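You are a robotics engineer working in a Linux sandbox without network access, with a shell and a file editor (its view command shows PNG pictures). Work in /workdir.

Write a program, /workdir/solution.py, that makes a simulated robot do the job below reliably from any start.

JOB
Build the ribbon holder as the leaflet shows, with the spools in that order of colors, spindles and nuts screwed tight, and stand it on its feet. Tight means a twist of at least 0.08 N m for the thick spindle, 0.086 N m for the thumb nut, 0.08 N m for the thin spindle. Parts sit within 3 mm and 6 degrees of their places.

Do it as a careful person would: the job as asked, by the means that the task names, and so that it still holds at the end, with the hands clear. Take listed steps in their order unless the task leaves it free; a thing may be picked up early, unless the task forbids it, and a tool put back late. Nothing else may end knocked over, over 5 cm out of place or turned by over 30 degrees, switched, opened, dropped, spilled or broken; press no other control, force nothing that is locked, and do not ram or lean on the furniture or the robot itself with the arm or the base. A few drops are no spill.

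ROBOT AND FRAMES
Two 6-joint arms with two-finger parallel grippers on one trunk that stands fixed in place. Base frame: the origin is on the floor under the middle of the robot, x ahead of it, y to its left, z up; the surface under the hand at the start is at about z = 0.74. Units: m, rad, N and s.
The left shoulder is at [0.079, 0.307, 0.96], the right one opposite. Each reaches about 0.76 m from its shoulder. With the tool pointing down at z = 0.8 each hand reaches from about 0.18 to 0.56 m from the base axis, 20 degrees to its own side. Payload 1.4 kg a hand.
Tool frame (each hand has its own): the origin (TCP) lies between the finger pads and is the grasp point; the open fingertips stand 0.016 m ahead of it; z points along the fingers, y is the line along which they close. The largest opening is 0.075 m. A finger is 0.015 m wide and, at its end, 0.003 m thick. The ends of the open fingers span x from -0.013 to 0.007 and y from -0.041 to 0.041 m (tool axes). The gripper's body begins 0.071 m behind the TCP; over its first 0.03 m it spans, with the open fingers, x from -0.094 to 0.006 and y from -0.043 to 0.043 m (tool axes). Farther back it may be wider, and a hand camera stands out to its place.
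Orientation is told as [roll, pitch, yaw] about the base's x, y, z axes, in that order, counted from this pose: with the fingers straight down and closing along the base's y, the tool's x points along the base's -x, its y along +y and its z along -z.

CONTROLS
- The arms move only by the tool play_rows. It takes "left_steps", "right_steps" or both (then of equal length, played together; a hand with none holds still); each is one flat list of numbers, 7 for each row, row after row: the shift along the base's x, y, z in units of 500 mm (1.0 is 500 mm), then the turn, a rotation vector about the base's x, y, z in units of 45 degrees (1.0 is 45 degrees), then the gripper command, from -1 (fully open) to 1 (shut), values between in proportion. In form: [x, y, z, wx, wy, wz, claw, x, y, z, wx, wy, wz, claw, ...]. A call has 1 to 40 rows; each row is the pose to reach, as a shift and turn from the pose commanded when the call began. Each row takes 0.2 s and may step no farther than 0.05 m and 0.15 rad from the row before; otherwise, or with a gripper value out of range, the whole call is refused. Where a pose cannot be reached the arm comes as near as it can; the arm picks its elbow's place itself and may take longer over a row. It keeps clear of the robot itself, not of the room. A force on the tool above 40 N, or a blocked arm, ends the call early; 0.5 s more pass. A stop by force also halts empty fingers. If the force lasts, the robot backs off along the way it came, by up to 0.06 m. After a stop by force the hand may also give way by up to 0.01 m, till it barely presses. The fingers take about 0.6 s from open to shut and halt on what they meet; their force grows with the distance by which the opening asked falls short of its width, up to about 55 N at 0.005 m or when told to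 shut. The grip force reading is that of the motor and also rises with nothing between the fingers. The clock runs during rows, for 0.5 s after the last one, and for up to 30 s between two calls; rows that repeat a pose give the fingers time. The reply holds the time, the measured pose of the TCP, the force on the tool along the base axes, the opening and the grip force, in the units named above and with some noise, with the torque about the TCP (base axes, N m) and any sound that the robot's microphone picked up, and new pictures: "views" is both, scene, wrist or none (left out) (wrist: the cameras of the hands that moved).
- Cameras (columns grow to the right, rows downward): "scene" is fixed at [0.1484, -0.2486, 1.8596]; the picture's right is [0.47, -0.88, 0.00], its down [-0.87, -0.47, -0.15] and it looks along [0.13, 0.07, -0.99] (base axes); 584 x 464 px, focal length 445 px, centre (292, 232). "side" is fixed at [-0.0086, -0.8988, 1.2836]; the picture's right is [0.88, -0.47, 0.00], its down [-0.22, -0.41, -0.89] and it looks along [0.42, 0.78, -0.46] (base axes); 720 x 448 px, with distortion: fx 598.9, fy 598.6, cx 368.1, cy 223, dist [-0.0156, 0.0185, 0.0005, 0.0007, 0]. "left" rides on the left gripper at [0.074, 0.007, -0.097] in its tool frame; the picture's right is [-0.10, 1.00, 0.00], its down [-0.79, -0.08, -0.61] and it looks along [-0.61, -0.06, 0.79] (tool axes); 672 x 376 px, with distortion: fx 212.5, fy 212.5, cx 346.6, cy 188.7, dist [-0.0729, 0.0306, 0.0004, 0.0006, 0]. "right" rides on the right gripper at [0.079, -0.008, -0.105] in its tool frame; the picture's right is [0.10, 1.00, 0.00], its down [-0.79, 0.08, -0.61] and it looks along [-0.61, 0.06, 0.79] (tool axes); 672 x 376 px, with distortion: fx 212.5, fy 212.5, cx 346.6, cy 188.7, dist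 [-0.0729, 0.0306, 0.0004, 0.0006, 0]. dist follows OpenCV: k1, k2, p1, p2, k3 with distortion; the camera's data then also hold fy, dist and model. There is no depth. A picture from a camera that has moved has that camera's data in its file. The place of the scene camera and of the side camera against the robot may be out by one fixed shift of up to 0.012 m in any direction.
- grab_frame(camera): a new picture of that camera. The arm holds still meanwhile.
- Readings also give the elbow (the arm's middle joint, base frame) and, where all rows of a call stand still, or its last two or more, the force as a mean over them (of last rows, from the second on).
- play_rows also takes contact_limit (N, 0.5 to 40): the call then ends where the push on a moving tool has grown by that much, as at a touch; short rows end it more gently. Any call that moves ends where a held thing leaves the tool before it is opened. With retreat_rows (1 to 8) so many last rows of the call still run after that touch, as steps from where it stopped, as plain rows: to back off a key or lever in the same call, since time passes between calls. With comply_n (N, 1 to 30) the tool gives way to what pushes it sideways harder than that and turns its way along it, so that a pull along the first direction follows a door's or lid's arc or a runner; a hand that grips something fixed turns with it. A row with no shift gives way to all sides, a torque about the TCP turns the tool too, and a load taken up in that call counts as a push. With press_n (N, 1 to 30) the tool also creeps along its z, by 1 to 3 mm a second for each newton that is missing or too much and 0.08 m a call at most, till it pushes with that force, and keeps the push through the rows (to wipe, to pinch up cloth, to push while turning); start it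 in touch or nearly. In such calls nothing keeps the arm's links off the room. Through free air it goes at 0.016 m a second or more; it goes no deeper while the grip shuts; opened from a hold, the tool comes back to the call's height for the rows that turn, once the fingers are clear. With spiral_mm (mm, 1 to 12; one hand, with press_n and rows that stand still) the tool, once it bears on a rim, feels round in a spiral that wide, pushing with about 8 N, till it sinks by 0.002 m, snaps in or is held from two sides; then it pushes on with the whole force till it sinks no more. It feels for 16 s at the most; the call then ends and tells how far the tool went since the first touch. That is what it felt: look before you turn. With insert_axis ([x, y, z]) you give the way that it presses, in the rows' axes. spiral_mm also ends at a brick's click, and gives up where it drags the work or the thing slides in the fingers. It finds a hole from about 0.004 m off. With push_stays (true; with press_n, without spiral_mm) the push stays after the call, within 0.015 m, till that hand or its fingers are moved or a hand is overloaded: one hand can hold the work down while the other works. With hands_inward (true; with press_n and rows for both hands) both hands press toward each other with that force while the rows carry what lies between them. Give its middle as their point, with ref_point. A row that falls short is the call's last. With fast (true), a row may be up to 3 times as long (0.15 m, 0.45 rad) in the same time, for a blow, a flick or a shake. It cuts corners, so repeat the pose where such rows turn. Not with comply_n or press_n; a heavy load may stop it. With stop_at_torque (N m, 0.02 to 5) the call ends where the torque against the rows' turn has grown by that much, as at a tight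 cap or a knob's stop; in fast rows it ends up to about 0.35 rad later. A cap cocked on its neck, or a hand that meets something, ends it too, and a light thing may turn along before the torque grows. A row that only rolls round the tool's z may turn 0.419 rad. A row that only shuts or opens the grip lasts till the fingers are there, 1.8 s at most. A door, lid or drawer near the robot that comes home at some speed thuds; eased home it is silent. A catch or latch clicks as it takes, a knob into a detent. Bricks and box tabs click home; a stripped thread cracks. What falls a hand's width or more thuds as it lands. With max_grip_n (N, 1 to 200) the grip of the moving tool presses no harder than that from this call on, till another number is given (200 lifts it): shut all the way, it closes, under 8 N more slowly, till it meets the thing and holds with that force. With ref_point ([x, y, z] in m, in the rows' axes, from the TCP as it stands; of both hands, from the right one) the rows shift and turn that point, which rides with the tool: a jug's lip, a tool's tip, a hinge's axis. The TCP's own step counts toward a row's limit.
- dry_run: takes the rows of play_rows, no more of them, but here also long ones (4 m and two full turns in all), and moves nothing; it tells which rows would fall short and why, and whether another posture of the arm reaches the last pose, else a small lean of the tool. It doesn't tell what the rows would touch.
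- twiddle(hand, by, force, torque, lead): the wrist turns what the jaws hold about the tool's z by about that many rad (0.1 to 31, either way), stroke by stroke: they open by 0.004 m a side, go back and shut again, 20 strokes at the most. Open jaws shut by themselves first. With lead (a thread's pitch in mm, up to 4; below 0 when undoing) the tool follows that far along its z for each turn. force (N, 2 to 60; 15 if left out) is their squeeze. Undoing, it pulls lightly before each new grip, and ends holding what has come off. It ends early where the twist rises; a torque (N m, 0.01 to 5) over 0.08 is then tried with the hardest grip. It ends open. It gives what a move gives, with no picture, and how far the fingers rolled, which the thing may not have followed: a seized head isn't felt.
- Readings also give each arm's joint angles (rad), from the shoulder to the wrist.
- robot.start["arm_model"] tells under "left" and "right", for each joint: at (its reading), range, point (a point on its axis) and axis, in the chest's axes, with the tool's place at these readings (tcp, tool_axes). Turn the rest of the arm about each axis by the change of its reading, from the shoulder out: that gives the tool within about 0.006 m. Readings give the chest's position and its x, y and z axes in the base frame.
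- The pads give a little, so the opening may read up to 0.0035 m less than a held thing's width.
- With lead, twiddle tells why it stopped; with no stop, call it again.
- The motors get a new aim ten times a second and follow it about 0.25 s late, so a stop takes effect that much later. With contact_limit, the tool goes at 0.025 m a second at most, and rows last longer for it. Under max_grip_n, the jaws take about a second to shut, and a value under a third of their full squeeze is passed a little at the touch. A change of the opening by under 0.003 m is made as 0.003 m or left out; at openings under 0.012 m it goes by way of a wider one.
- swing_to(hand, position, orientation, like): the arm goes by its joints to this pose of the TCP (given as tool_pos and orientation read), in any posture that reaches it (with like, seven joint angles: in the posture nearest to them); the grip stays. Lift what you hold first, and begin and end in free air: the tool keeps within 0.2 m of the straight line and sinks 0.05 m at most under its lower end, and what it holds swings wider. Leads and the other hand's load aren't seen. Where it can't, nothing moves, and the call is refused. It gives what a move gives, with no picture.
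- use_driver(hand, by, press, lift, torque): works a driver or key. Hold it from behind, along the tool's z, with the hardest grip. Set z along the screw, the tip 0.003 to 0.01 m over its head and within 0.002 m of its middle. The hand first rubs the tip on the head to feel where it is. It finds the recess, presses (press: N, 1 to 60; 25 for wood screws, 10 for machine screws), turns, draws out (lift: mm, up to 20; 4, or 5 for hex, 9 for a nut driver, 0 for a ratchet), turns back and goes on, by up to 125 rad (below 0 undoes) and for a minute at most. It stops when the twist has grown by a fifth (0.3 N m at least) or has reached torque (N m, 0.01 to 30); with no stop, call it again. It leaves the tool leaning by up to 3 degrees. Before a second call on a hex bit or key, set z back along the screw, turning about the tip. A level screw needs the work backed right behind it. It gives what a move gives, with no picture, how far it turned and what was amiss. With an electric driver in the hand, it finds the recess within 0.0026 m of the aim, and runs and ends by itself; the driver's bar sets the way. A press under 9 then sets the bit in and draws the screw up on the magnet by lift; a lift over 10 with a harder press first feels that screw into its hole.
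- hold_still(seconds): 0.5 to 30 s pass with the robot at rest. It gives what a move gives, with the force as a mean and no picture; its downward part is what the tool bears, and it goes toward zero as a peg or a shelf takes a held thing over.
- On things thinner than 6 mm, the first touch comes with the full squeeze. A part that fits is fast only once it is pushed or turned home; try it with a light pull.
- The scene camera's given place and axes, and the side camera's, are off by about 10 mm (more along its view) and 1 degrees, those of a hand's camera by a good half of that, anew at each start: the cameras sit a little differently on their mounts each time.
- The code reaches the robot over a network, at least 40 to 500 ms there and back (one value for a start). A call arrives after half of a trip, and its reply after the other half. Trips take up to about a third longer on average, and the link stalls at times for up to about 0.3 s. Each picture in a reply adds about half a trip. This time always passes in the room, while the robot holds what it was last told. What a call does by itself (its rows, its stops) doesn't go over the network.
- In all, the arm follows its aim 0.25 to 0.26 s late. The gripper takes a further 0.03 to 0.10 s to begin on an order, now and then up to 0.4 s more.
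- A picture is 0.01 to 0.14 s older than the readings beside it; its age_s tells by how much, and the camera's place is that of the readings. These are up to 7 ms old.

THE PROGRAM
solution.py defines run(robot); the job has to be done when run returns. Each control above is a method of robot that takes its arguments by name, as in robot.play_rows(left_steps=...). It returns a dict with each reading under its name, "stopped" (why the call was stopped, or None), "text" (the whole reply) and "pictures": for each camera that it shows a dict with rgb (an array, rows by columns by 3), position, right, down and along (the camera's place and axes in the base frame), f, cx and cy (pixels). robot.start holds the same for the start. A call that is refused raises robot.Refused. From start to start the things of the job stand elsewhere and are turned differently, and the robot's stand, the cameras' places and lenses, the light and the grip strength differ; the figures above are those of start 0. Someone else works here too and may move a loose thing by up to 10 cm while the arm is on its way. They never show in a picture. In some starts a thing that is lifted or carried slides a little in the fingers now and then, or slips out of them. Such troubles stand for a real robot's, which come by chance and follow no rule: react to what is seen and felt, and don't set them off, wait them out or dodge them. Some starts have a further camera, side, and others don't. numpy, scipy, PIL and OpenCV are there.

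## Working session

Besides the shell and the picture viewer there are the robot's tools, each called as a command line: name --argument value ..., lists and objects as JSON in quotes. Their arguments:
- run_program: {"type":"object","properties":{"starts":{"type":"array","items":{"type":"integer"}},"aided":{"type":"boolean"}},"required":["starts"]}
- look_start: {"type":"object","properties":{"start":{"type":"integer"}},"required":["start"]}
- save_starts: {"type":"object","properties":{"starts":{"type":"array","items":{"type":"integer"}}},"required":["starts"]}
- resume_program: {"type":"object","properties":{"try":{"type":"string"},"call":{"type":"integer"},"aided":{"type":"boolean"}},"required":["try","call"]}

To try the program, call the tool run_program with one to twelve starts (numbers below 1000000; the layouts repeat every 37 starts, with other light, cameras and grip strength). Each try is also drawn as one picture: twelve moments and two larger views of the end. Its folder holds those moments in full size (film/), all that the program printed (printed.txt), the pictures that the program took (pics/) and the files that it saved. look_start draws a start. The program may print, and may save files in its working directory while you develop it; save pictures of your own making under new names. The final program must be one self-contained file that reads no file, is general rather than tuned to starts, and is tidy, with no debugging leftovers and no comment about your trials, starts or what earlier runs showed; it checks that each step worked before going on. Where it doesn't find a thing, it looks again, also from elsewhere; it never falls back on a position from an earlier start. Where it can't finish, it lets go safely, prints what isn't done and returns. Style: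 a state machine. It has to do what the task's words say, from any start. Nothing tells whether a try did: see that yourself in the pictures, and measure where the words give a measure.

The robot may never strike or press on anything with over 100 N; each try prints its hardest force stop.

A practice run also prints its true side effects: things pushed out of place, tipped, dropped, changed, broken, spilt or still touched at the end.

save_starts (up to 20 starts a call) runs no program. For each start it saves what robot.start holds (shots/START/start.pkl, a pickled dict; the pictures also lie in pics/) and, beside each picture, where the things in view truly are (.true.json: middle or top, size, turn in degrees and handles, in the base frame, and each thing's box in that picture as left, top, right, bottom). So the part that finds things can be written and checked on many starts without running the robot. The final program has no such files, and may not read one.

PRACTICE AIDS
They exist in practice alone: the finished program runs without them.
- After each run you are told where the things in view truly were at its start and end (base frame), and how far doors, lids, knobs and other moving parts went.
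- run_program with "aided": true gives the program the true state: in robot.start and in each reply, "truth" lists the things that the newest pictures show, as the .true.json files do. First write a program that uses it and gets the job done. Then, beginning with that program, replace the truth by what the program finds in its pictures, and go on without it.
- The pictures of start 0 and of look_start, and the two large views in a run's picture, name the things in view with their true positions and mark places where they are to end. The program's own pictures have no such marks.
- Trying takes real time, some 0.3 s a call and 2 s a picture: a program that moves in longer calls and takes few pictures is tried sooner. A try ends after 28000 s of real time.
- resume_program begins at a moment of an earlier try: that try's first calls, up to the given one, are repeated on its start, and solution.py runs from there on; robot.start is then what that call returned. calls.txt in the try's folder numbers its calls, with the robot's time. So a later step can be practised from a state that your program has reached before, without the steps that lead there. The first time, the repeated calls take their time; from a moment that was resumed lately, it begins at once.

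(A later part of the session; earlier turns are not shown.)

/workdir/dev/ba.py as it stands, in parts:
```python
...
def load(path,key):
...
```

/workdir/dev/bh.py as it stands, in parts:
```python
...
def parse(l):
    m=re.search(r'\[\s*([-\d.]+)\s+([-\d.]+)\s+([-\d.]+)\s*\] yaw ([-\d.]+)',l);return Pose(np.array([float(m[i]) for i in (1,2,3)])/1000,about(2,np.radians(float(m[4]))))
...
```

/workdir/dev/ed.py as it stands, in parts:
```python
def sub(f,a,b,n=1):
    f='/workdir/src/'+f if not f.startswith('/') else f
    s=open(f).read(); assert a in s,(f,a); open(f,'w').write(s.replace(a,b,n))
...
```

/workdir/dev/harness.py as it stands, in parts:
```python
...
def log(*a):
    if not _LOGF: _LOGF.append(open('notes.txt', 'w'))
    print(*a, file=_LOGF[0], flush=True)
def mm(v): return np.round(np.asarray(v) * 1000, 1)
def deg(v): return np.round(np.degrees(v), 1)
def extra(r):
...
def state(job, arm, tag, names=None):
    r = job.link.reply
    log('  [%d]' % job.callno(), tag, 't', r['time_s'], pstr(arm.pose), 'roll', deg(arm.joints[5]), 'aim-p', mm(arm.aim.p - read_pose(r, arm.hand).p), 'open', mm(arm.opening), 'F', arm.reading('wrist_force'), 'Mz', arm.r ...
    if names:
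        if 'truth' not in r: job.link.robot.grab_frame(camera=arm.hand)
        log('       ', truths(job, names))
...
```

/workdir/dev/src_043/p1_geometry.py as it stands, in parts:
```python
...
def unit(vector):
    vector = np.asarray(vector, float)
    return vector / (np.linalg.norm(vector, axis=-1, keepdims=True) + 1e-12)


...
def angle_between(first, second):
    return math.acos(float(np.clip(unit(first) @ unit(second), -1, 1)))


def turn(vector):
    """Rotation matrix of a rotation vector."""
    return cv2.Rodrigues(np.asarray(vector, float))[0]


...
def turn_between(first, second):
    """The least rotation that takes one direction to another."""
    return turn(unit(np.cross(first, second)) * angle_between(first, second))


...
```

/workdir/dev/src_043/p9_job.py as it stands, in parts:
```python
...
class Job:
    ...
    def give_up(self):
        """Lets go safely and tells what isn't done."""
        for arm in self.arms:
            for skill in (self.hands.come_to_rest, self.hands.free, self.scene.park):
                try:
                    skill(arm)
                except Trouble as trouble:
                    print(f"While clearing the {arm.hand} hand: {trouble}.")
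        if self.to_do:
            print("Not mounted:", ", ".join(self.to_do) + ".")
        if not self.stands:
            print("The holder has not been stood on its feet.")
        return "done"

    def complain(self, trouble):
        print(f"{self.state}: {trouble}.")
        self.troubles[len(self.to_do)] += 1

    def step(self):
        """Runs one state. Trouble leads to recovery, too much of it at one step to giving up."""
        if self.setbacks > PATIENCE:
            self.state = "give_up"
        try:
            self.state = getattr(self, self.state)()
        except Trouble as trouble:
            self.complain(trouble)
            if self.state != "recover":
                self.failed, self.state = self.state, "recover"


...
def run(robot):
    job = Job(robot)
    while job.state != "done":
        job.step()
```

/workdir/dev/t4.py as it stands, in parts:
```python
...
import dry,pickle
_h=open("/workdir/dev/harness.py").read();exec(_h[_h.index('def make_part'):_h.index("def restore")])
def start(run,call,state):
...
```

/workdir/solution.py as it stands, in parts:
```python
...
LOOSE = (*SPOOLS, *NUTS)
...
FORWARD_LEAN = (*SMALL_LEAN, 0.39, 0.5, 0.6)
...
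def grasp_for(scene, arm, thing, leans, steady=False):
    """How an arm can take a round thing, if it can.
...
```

View /tmp/a.png

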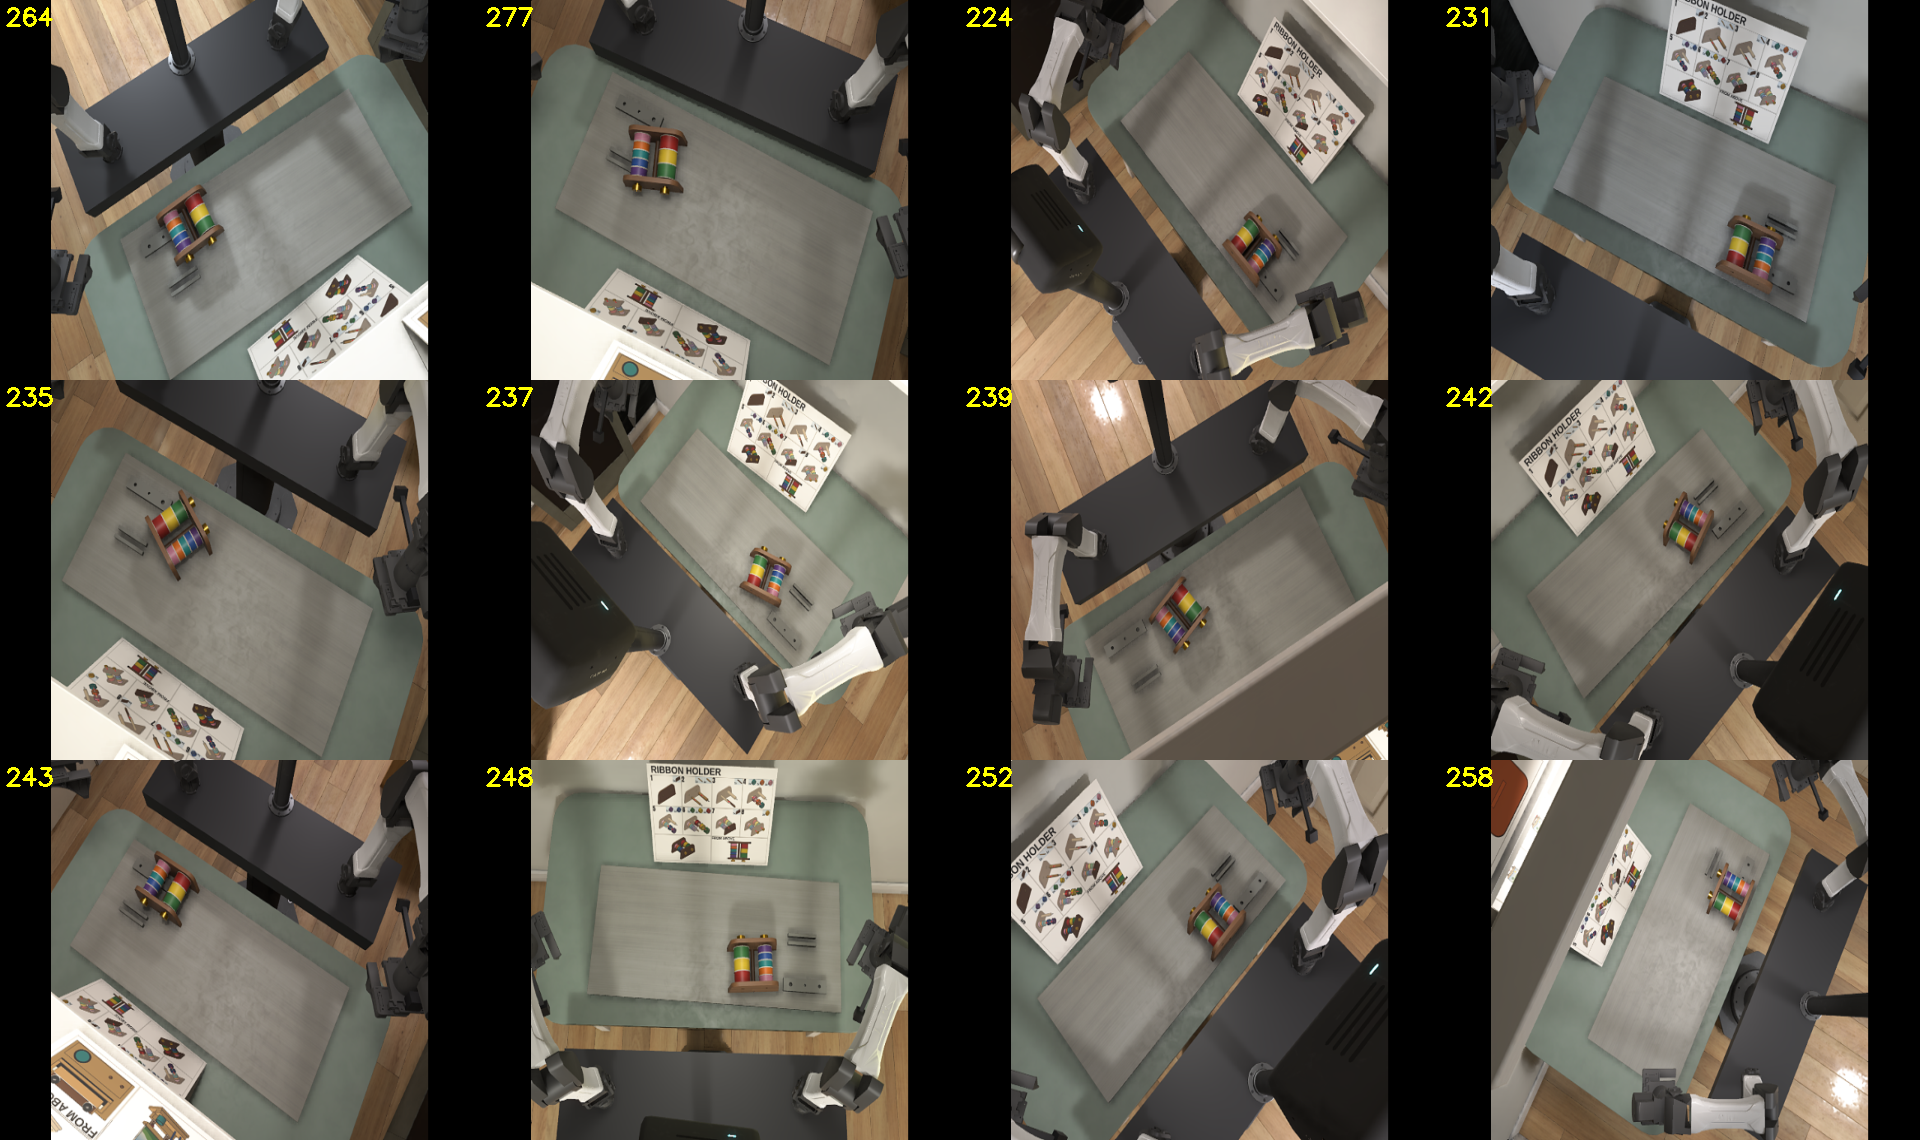

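```bash
cd /workdir/runs; python3 - <<'E'
import cv2,glob,numpy as np
ims=[]
for s,(x,y) in {248:(715-531,850-760),224:(1298-1011,150),231:(1742-1491,115),237:(790-531,485-380),242:(1622-1491,460-380),252:(1115-1011,882-760),277:(645-531,297),235:(145-51,667-380)}.items():
    a=cv2.imread(sorted(glob.glob(f'043_start{s}/film/*'))[11]); h,w=a.shape[:2]; sc=h/380
    a0=cv2.resize(a,(480,380)); x0=51
    cx,cy=int((x+51)*w/480),int(y*h/380)
    if s==248: cx=int((738-531+51)*w/480)
    c=np.pad(a,((80,80),(80,80),(0,0)))[cy+80-45:cy+80+45,cx+80-45:cx+80+45]
    ims.append(cv2.putText(cv2.resize(c,(360,360),interpolation=cv2.INTER_CUBIC),str(s),(5,25),0,0.8,(0,0,255),2))
cv2.imwrite('/tmp/a.png',np.vstack([np.hstack(ims[:4]),np.hstack(ims[4:])]))
E
cd /workdir; cat src/p*.py > /tmp/final.py; sed -n 1,45p /tmp/final.py; grep -n "^\s*#" /tmp/final.py | grep -v -- "-----" | cut -c1-150; awk 'length>120' /tmp/final.py | wc -l; grep -n "print(\|open(\|import " /tmp/final.py; python3 - <<'E'
import ast,re,collections
s=open('/tmp/final.py').read(); t=ast.parse(s)
names=[n.name for n in ast.walk(t) if isinstance(n,(ast.FunctionDef,ast.ClassDef))]
for n in t.body:
    if isinstance(n,ast.Assign):
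        names+=[x.id for tt in n.targets for x in ast.walk(tt) if isinstance(x,ast.Name)]
    if isinstance(n,(ast.Import,ast.ImportFrom)): names+=[a.asname or a.name for a in n.names]
print('unused',[n for n in set(names) if len(re.findall(r'\b'+n+r'\b',s))<2])
E
```

```text
"""Builds the ribbon holder of the leaflet with two arms and their hand cameras.

The arms' readings are some degrees off, so the program first calibrates each
arm from its own pictures of the spools. Every part is then located again
just before it is handled, measured in the fingers, and checked once it is in
place. The steps of the job are the states of the machine in class Job.
"""

import collections
import functools
import heapq
import itertools
import math

import cv2
import numpy as np
from scipy.spatial import ConvexHull
from scipy.spatial.distance import cdist
from scipy.spatial.transform import Rotation

# ---------------------------------------------------------------------------
# Geometry
# ---------------------------------------------------------------------------

UP = np.array([0.0, 0.0, 1.0])
TOOL_DOWN = np.diag([-1.0, 1.0, -1.0])


class Trouble(Exception):
    """A step did not come out as it should."""


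def unit(vector):
    vector = np.asarray(vector, float)
    return vector / (np.linalg.norm(vector, axis=-1, keepdims=True) + 1e-12)


def span(vector):
    """Length of a vector's horizontal part."""
    return math.hypot(vector[0], vector[1])


def wrap(angle):
    return (angle + math.pi) % (2 * math.pi) - math.pi

22:# Geometry
125:# Kinematics. Joints: base, shoulder, elbow, wrist pitch, wrist yaw, roll.
208:# Arms
212:# Per joint: the size of a shake that frees it, and how far it trails a steady motion.
215:# How far a joint may be sent beyond its working range.
449:# Shapes of the parts and of the hand
585:# Radii of the bore, the inner and outer edge of the coloured ring and the rim; height.
587:# Each ribbon's colour as a share of the spool's white, and its spool's size.
627:    # The fingers may close on the boss or on the head alone.
668:# A finger's corners, with y counted outward from its inner face.
684:# Vision
688:# A thing lies level, or leans on one of the board's edges.
900:        # From afar, blur mixes the ribbon's colour and the dark bore into the white.
998:# Calibration of the arms and their cameras
1002:# Expected size of an arm's unknowns: joint offsets, sag, play, camera shift and turn.
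1095:# The scene, and ways through it
1102:# Within this space the robot may refuse a pose, to keep clear of itself.
1168:            # The robot judges by its readings how near it is to itself.
1259:# Finding things
1262:# Postures of the right arm, high over the table, from which to look first.
1269:# How far a pose may be off, in three shifts and three turns.
1277:# The plain panel in its rack, in the board's frame.
1407:# Planning of grasps and places
1411:# Leans of the hand on a round part: forward to reach far, backward to work near the body.
1415:# Leans on a nut that has fallen over, the tilts at which a nut can lie, and those from which it settles into them.
1640:# Keeping track of things
1709:        # The frame's x is to point down the slope, for grips with the fingers level.
1821:        # A rod's slide and its lean look alike; which it is shows when it is set down.
1899:# Handling things
2339:# The job
2344:# Where each part ends, in the frame of the threaded panel.
2351:# The length of thread that each screwed part has to go down.
2353:# The state that puts each part on.
2356:# So many troubles are put up with at one step of the leaflet.
2358:# The tool's pose on a panel that it grips by its rounded edge.
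2360:# The plain panel is the same either way up.
2521:            # Its thread begins right at the tip, so there is no drop to be felt.
1
9:import collections
10:import functools
11:import heapq
12:import itertools
13:import math
15:import cv2
16:import numpy as np
17:from scipy.spatial import ConvexHull
18:from scipy.spatial.distance import cdist
19:from scipy.spatial.transform import Rotation
2747:                    print(f"While clearing the {arm.hand} hand: {trouble}.")
2749:            print("Not mounted:", ", ".join(self.to_do) + ".")
2751:            print("The holder has not been stood on its feet.")
2755:        print(f"{self.state}: {trouble}.")
unused ['turn_between', '__matmul__', '__call__', 'run']
```

View /tmp/a.png

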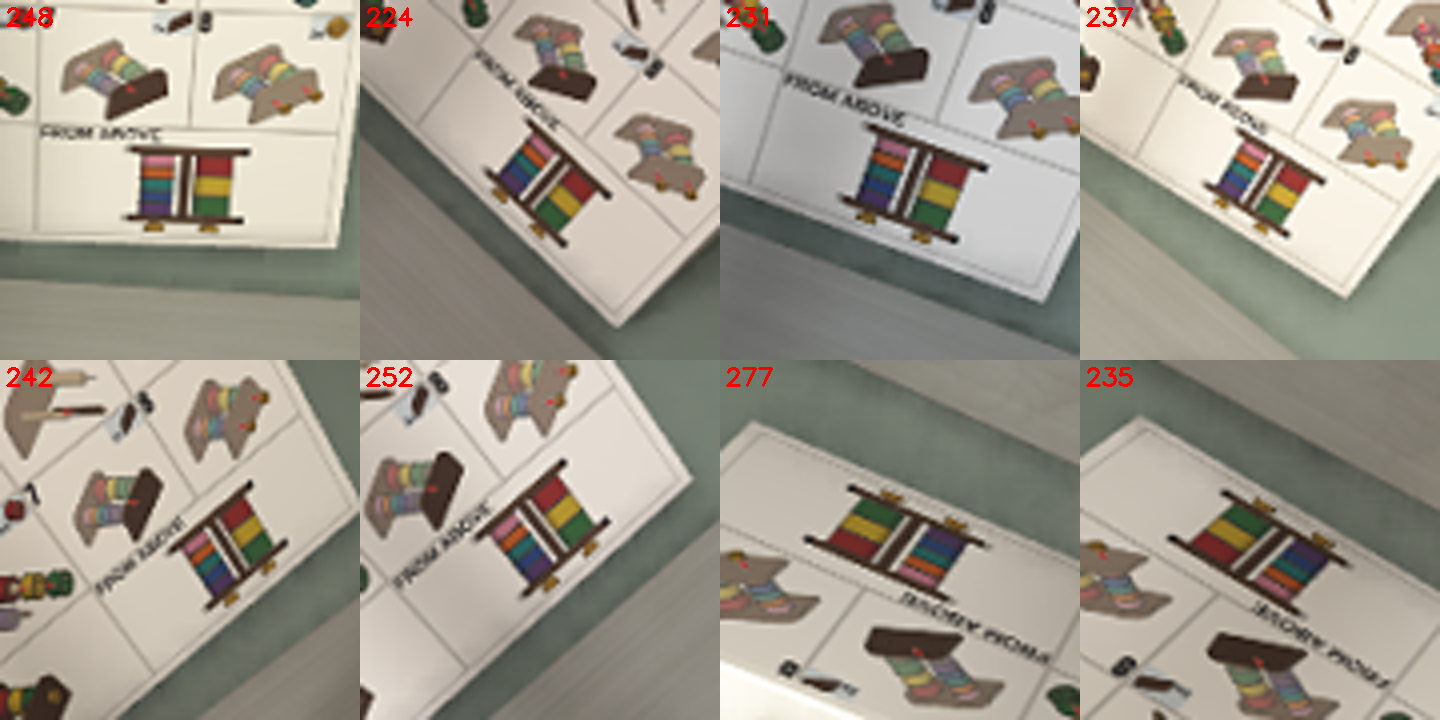

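```bash
cd /workdir/dev; grep -n "def turn_between" -B2 -A10 ../src/p1_geometry.py; awk 'length>120 {print FILENAME": "FNR": "$0}' ../src/*.py; sed -n 1,200p dry.py | cut -c1-220; sed -n '/^class Link/,/^class Arm/p' ../src/p2_arm.py
```

```text
66-
67-
68:def turn_between(first, second):
69-    """The least rotation that takes one direction to another."""
70-    return turn(unit(np.cross(first, second)) * angle_between(first, second))
71-
72-
73-def about(axis, angles):
74-    """Rotation matrices about a coordinate axis, for an array of angles."""
75-    angles = np.asarray(angles, float)
76-    i, j = (axis + 1) % 3, (axis + 2) % 3
77-    out = np.zeros(angles.shape + (3, 3))
78-    out[..., axis, axis] = 1
../src/p9_job.py: 148:             if thing.name in LOOSE and not any(grasp_for(self.scene, arm, thing, FORWARD_LEAN[:4]) for arm in self.arms):
# kinematic dry run of the whole job on the true layouts
import os,sys; os.environ['OPENBLAS_NUM_THREADS']='1'
import types,glob,pickle,time,traceback
for f in sorted(glob.glob('/workdir/src/p*.py')): exec(compile(open(f).read(),f,'exec'))
import lay
np.set_printoptions(suppress=True, linewidth=200, precision=3)
HAND=np.vstack([PALM.corners,FINGER+(0,0.03,0),FINGER*(1,-1,1)-(0,0.03,0)])
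class Fake:
    class Refused(Exception): pass
    def __init__(s):
        s.cmd={h:forward(h,RESTING+(0.5*np.sign(ROOT[h][1]),0,0,0,0,0)) for h in ROOT};s.w={h:0.075 for h in ROOT};s.t=0;s.n=0;s.want=0;s.pics=0;s.strokes=0;s.worst=9;s.body=9
        s.start=s.reply();s.start['pictures']={}
        for h in ROOT:
            a=np.array([-0.61,0,0.79]);a/=np.linalg.norm(a);r=np.array([0,1.,0]);c=s.cmd[h]@Pose((0.083,-0.005,-0.1),np.column_stack([r,np.cross(a,r),a]))
            s.start['pictures'][h]=dict(position=c.p,right=c.R[:,0],down=c.R[:,1],along=c.R[:,2])
    def reply(s,stopped=None):
        r=dict(stopped=stopped,text='',time_s=s.t)
        for h,p in s.cmd.items(): r.update({h+'_tool_pos':p.p,h+'_orientation':Rotation.from_matrix(p.R@TOOL_DOWN.T).as_euler('xyz'),h+'_gripper_width':s.w[h],h+'_wrist_force':np.zeros(3),h+'_moment':np.zeros(3)})
        return r
    def dry_run(s,**k):
        h=list(k)[0].split('_')[0];r=np.reshape(k[h+'_steps'],(-1,7))[-1];b=s.cmd[h];q=Pose(b.p+r[:3]*0.5,turn(r[3:6]*np.pi/4)@b.R);hub=q(-HUB_TO_TCP);cam=q((0.083,0,-0.1));s.n+=1
        return dict(text='last pose' if hub[0]<np.interp(hub[2],(0.97,1.0),(0.228,0.205)) or (cam[0]<0.14 and cam[2]>0.9) else '')
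    def play_rows(s,fast=False,**k):
        stopped=None
        for h in ROOT:
            if h+'_steps' in k:
                rows=np.reshape(k[h+'_steps'],(-1,7));b=p=s.cmd[h]
                if len(rows)>40: raise RuntimeError('too many rows %d'%len(rows))
                if 'stop_at_torque' in k:
                    s.strokes+=1
                    if s.strokes>2: rows=rows[:3];stopped='the twist grew'
                for r in rows:
                    q=Pose(b.p+r[:3]*0.5,turn(r[3:6]*np.pi/4)@b.R);m=3 if fast else 1
                    d=np.linalg.norm(q.p-p.p),np.linalg.norm(turn_vector(q.R@p.R.T))
                    if d[0]>0.05*m or d[1]>0.15*m: raise RuntimeError('row too long %s'%(d,))
                    s.worst=min(s.worst,joint_room(inverse(h,q)));p=q
                    if q.p[0]<0.3: s.body=min(s.body,TRUNK.distance(q(HAND)).min())
                s.cmd[h]=p;s.w[h]=s.want if r[6]>0.99 else (1-r[6])/2*0.075;s.t+=0.2*len(rows)+0.8
        s.n+=1;s.pics+='views' in k
        return s.reply(stopped)
Hands.feel_rim=lambda s,t,d:t
_g=Arm.grip
def grip(s,t,f): s.link.robot.want=t.width;_g(s,t,f)
Arm.grip=grip;Arm.look=lambda s:types.SimpleNamespace(camera=s.pose@s.mount)
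Eyes.locate=lambda s,t,v:True;Eyes.gauge=lambda *a:None;Eyes.height_over=lambda s,t,h,*a:s.find(h) and 0.0;Eyes.lift_of_holder=lambda *a:0.01;Eyes.watch=lambda s,a,v:a.pose@a.held;Eyes.refine=lambda *a:True;fit=lambda t,
exec(open('/workdir/dev/dry_more.py').read())
EV=[]
def note(cls,name,fn):
    old=getattr(cls,name)
    def new(s,*a,**k): o=old(s,*a,**k);EV.append(fn(s,*a));return o
    setattr(cls,name,new)
note(Hands,'put_aside',lambda s,a,*k:a.hand[0].upper())
note(Job,'make_room',lambda s:'ROOM');note(Hands,'drag',lambda s,a,t,g,*k:'drag-%s(%.2f,%.2f)'%(t.name[:3],*g.p[:2]));note(Hands,'lead',lambda s,a,t,g,*k:a.hand[0]+'-lead(%.2f,%.2f,%d)'%(*g.p[:2],np.degrees(g.yaw)))
def one(st):
    T=lay.things(55 if st==18 else st);g=lambda n:[t for t in T if t['name']==n];b=(g('ribbon holder project board') or [dict(centre=np.array(g('threaded end panel')[0]['centre'])+0.015*heading(np.radians(g('threaded end
    for a in job.arms: a.errors=np.zeros((3,6));a.errors[0]=rng.normal(0,0.02,6)
    B=Pose((*b['centre'][:2],BOARD),about(2,np.radians(b['yaw']+90)));job.scene.board=make_board(B)
    th=[make_panel(HOLDER,B@Pose((-0.015,0,PANEL))),make_panel('plain panel',B@RACKED)]+[make_rod(n,B@Pose((RACK_X,y,RACK_TOP))) for n,y in RACK_Y.items()]
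    def pose(t,h):
        c=np.array(t['centre']);loc=B.inverse()(c);k=np.argmin(BOARD_HALF-abs(loc[:2]));out=np.eye(3)[k]*np.sign(loc[k])
        R=turn(np.cross(UP,B.R@out)*np.radians(t.get('tilt',0))*SIGN);R=about(2,bearing(R[:,2]))@about(1,angle_between(R[:,2],UP));return Pose(c+R[:,2]*h/2+(XOFF,0,0),R)
    for kind,size in(('broad ribbon spool',BROAD),('narrow ribbon spool',NARROW)):
        names=[n for n in SPOOLS if SPOOLS[n][1] is size];rng.shuffle(names)
        th+=[make_spool(n,size,pose(t,size[4])) for n,t in zip(names,g(kind))]
    th+=[make_nut(n,pose(t,0.016)) for n,t in zip(NUTS,g('thumb nut'))]
    job.things.update({t.name:t for t in th});job.to_do=[n for n in ORDER if n in job.things];job.state='place_holder';EV.clear();t0=time.process_time();err=''
    try:
        while job.state not in('done',STOP):
            if job.state=='take_part': rob.strokes=0
            job.state=getattr(job,job.state)()
    except Exception as e:
        err='FAIL %s %s %r'%(job.state,job.to_do[:1],e)
        if V: traceback.print_exc()
    print(st,'t %d calls %d pics %d cpu %d room %.2f body %.3f'%(rob.t,rob.n,rob.pics,time.process_time()-t0,rob.worst,rob.body),''.join(e if len(e)==1 else ' '+e+' ' for e in EV),err,flush=True)
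    return job
SIGN=float(os.environ.get('SIGN',1));XOFF=float(os.environ.get('XOFF',0));STOP=os.environ.get('STOP','');V=len(sys.argv)==2
if __name__=='__main__':
    for st in [int(a) for a in sys.argv[1:]] or lay.STARTS: one(st)
class Link:
    """The robot, with its newest readings."""

    def __init__(self, robot):
        self.robot = robot
        self.reply = robot.start

    def call(self, name, **arguments):
        try:
            reply = getattr(self.robot, name)(**arguments)
        except self.robot.Refused as refusal:
            raise Trouble(f"{name} was refused: {refusal}") from refusal
        if "left_tool_pos" in reply:
            self.reply = reply
        return reply


class Arm:
```

```bash
cd /workdir/dev; cat > e1.py <<'E'
from ed import *
helper='''def turn_between(first, second):
    """The least rotation that takes one direction to another."""
    return turn(unit(np.cross(first, second)) * angle_between(first, second))


'''
sub('p1_geometry.py',helper,'')
sub('/workdir/dev/harness.py','def mm(v)',helper.rstrip('\n')+'\ndef mm(v)')
sub('p9_job.py','''            if thing.name in LOOSE and not any(grasp_for(self.scene, arm, thing, FORWARD_LEAN[:4]) for arm in self.arms):
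''','''            if thing.name in LOOSE and not any(
                    grasp_for(self.scene, arm, thing, FORWARD_LEAN[:4]) for arm in self.arms):
''')
sub('p9_job.py','''                except Trouble as trouble:
                    print(f"While clearing''','''                except Exception as trouble:
                    print(f"While clearing''')
sub('p9_job.py','''        """Runs one state. Trouble leads to recovery, too much of it at one step to giving up."""''','''        """Runs one state. Trouble of any kind leads to recovery, too much of it at one step to giving up."""''')
sub('p9_job.py','''        except Trouble as trouble:
            self.complain(trouble)''','''        except Exception as trouble:
            self.complain(trouble)''')
E
python3 e1.py; cd /workdir; cat src/p*.py > solution.py; cp -r src dev/src_044; python3 - <<'E'
import symtable,builtins,importlib.util,pickle,numpy as np
s=open('/workdir/solution.py').read()
spec=importlib.util.spec_from_file_location('sol','/workdir/solution.py'); m=importlib.util.module_from_spec(spec); spec.loader.exec_module(m)
def walk(t):
    for y in t.get_symbols():
        if y.is_global() and y.is_referenced() and not hasattr(m,y.get_name()) and not hasattr(builtins,y.get_name()): print('undefined',y.get_name(),t.get_name())
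    for c in t.get_children(): walk(c)
walk(symtable.symtable(s,'s','exec'))
# a robot that refuses everything: the program must give up and return
start=pickle.load(open('/workdir/runs/043_start264/log.pkl','rb'))[2]
class R:
    class Refused(Exception): pass
    def __getattr__(s,n):
        def f(**k): raise s.Refused('no')
        return f
r=R(); r.start=start
import io,contextlib
b=io.StringIO()
with contextlib.redirect_stdout(b): m.run(r)
print(b.getvalue()[-520:])
E
cd dev; timeout 400 python3 dry.py 12 2>&1 | tail -3; tail -32 ../solution.py | head -8; wc -l ../solution.py
```

```text
undefined side top
undefined x top
undefined z top
undefined y top
undefined start top
undefined end top
undefined name top
undefined spindle top
undefined names top
undefined count top
no.
survey: play_rows was refused: no.
survey: play_rows was refused: no.
survey: play_rows was refused: no.
survey: play_rows was refused: no.
survey: play_rows was refused: no.
survey: play_rows was refused: no.
survey: play_rows was refused: no.
While clearing the left hand: play_rows was refused: no.
While clearing the right hand: play_rows was refused: no.
Not mounted: thick, thin, rail, pink, orange, teal, blue, purple, red, yellow, green, plain panel, nut 1, nut 2.
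The holder has not been stood on its feet.

12 t 1359 calls 532 pics 81 cpu 71 room -0.02 body 0.058  drag-thr(0.35,-0.12) LLRLLLLL r-lead(0.45,0.05,-90)  r-lead(0.38,-0.10,-124) R r-lead(0.50,-0.01,-98)  
        try:
            self.state = getattr(self, self.state)()
        except Exception as trouble:
            self.complain(trouble)
            if self.state != "recover":
                self.failed, self.state = self.state, "recover"


2789 ../solution.py
```

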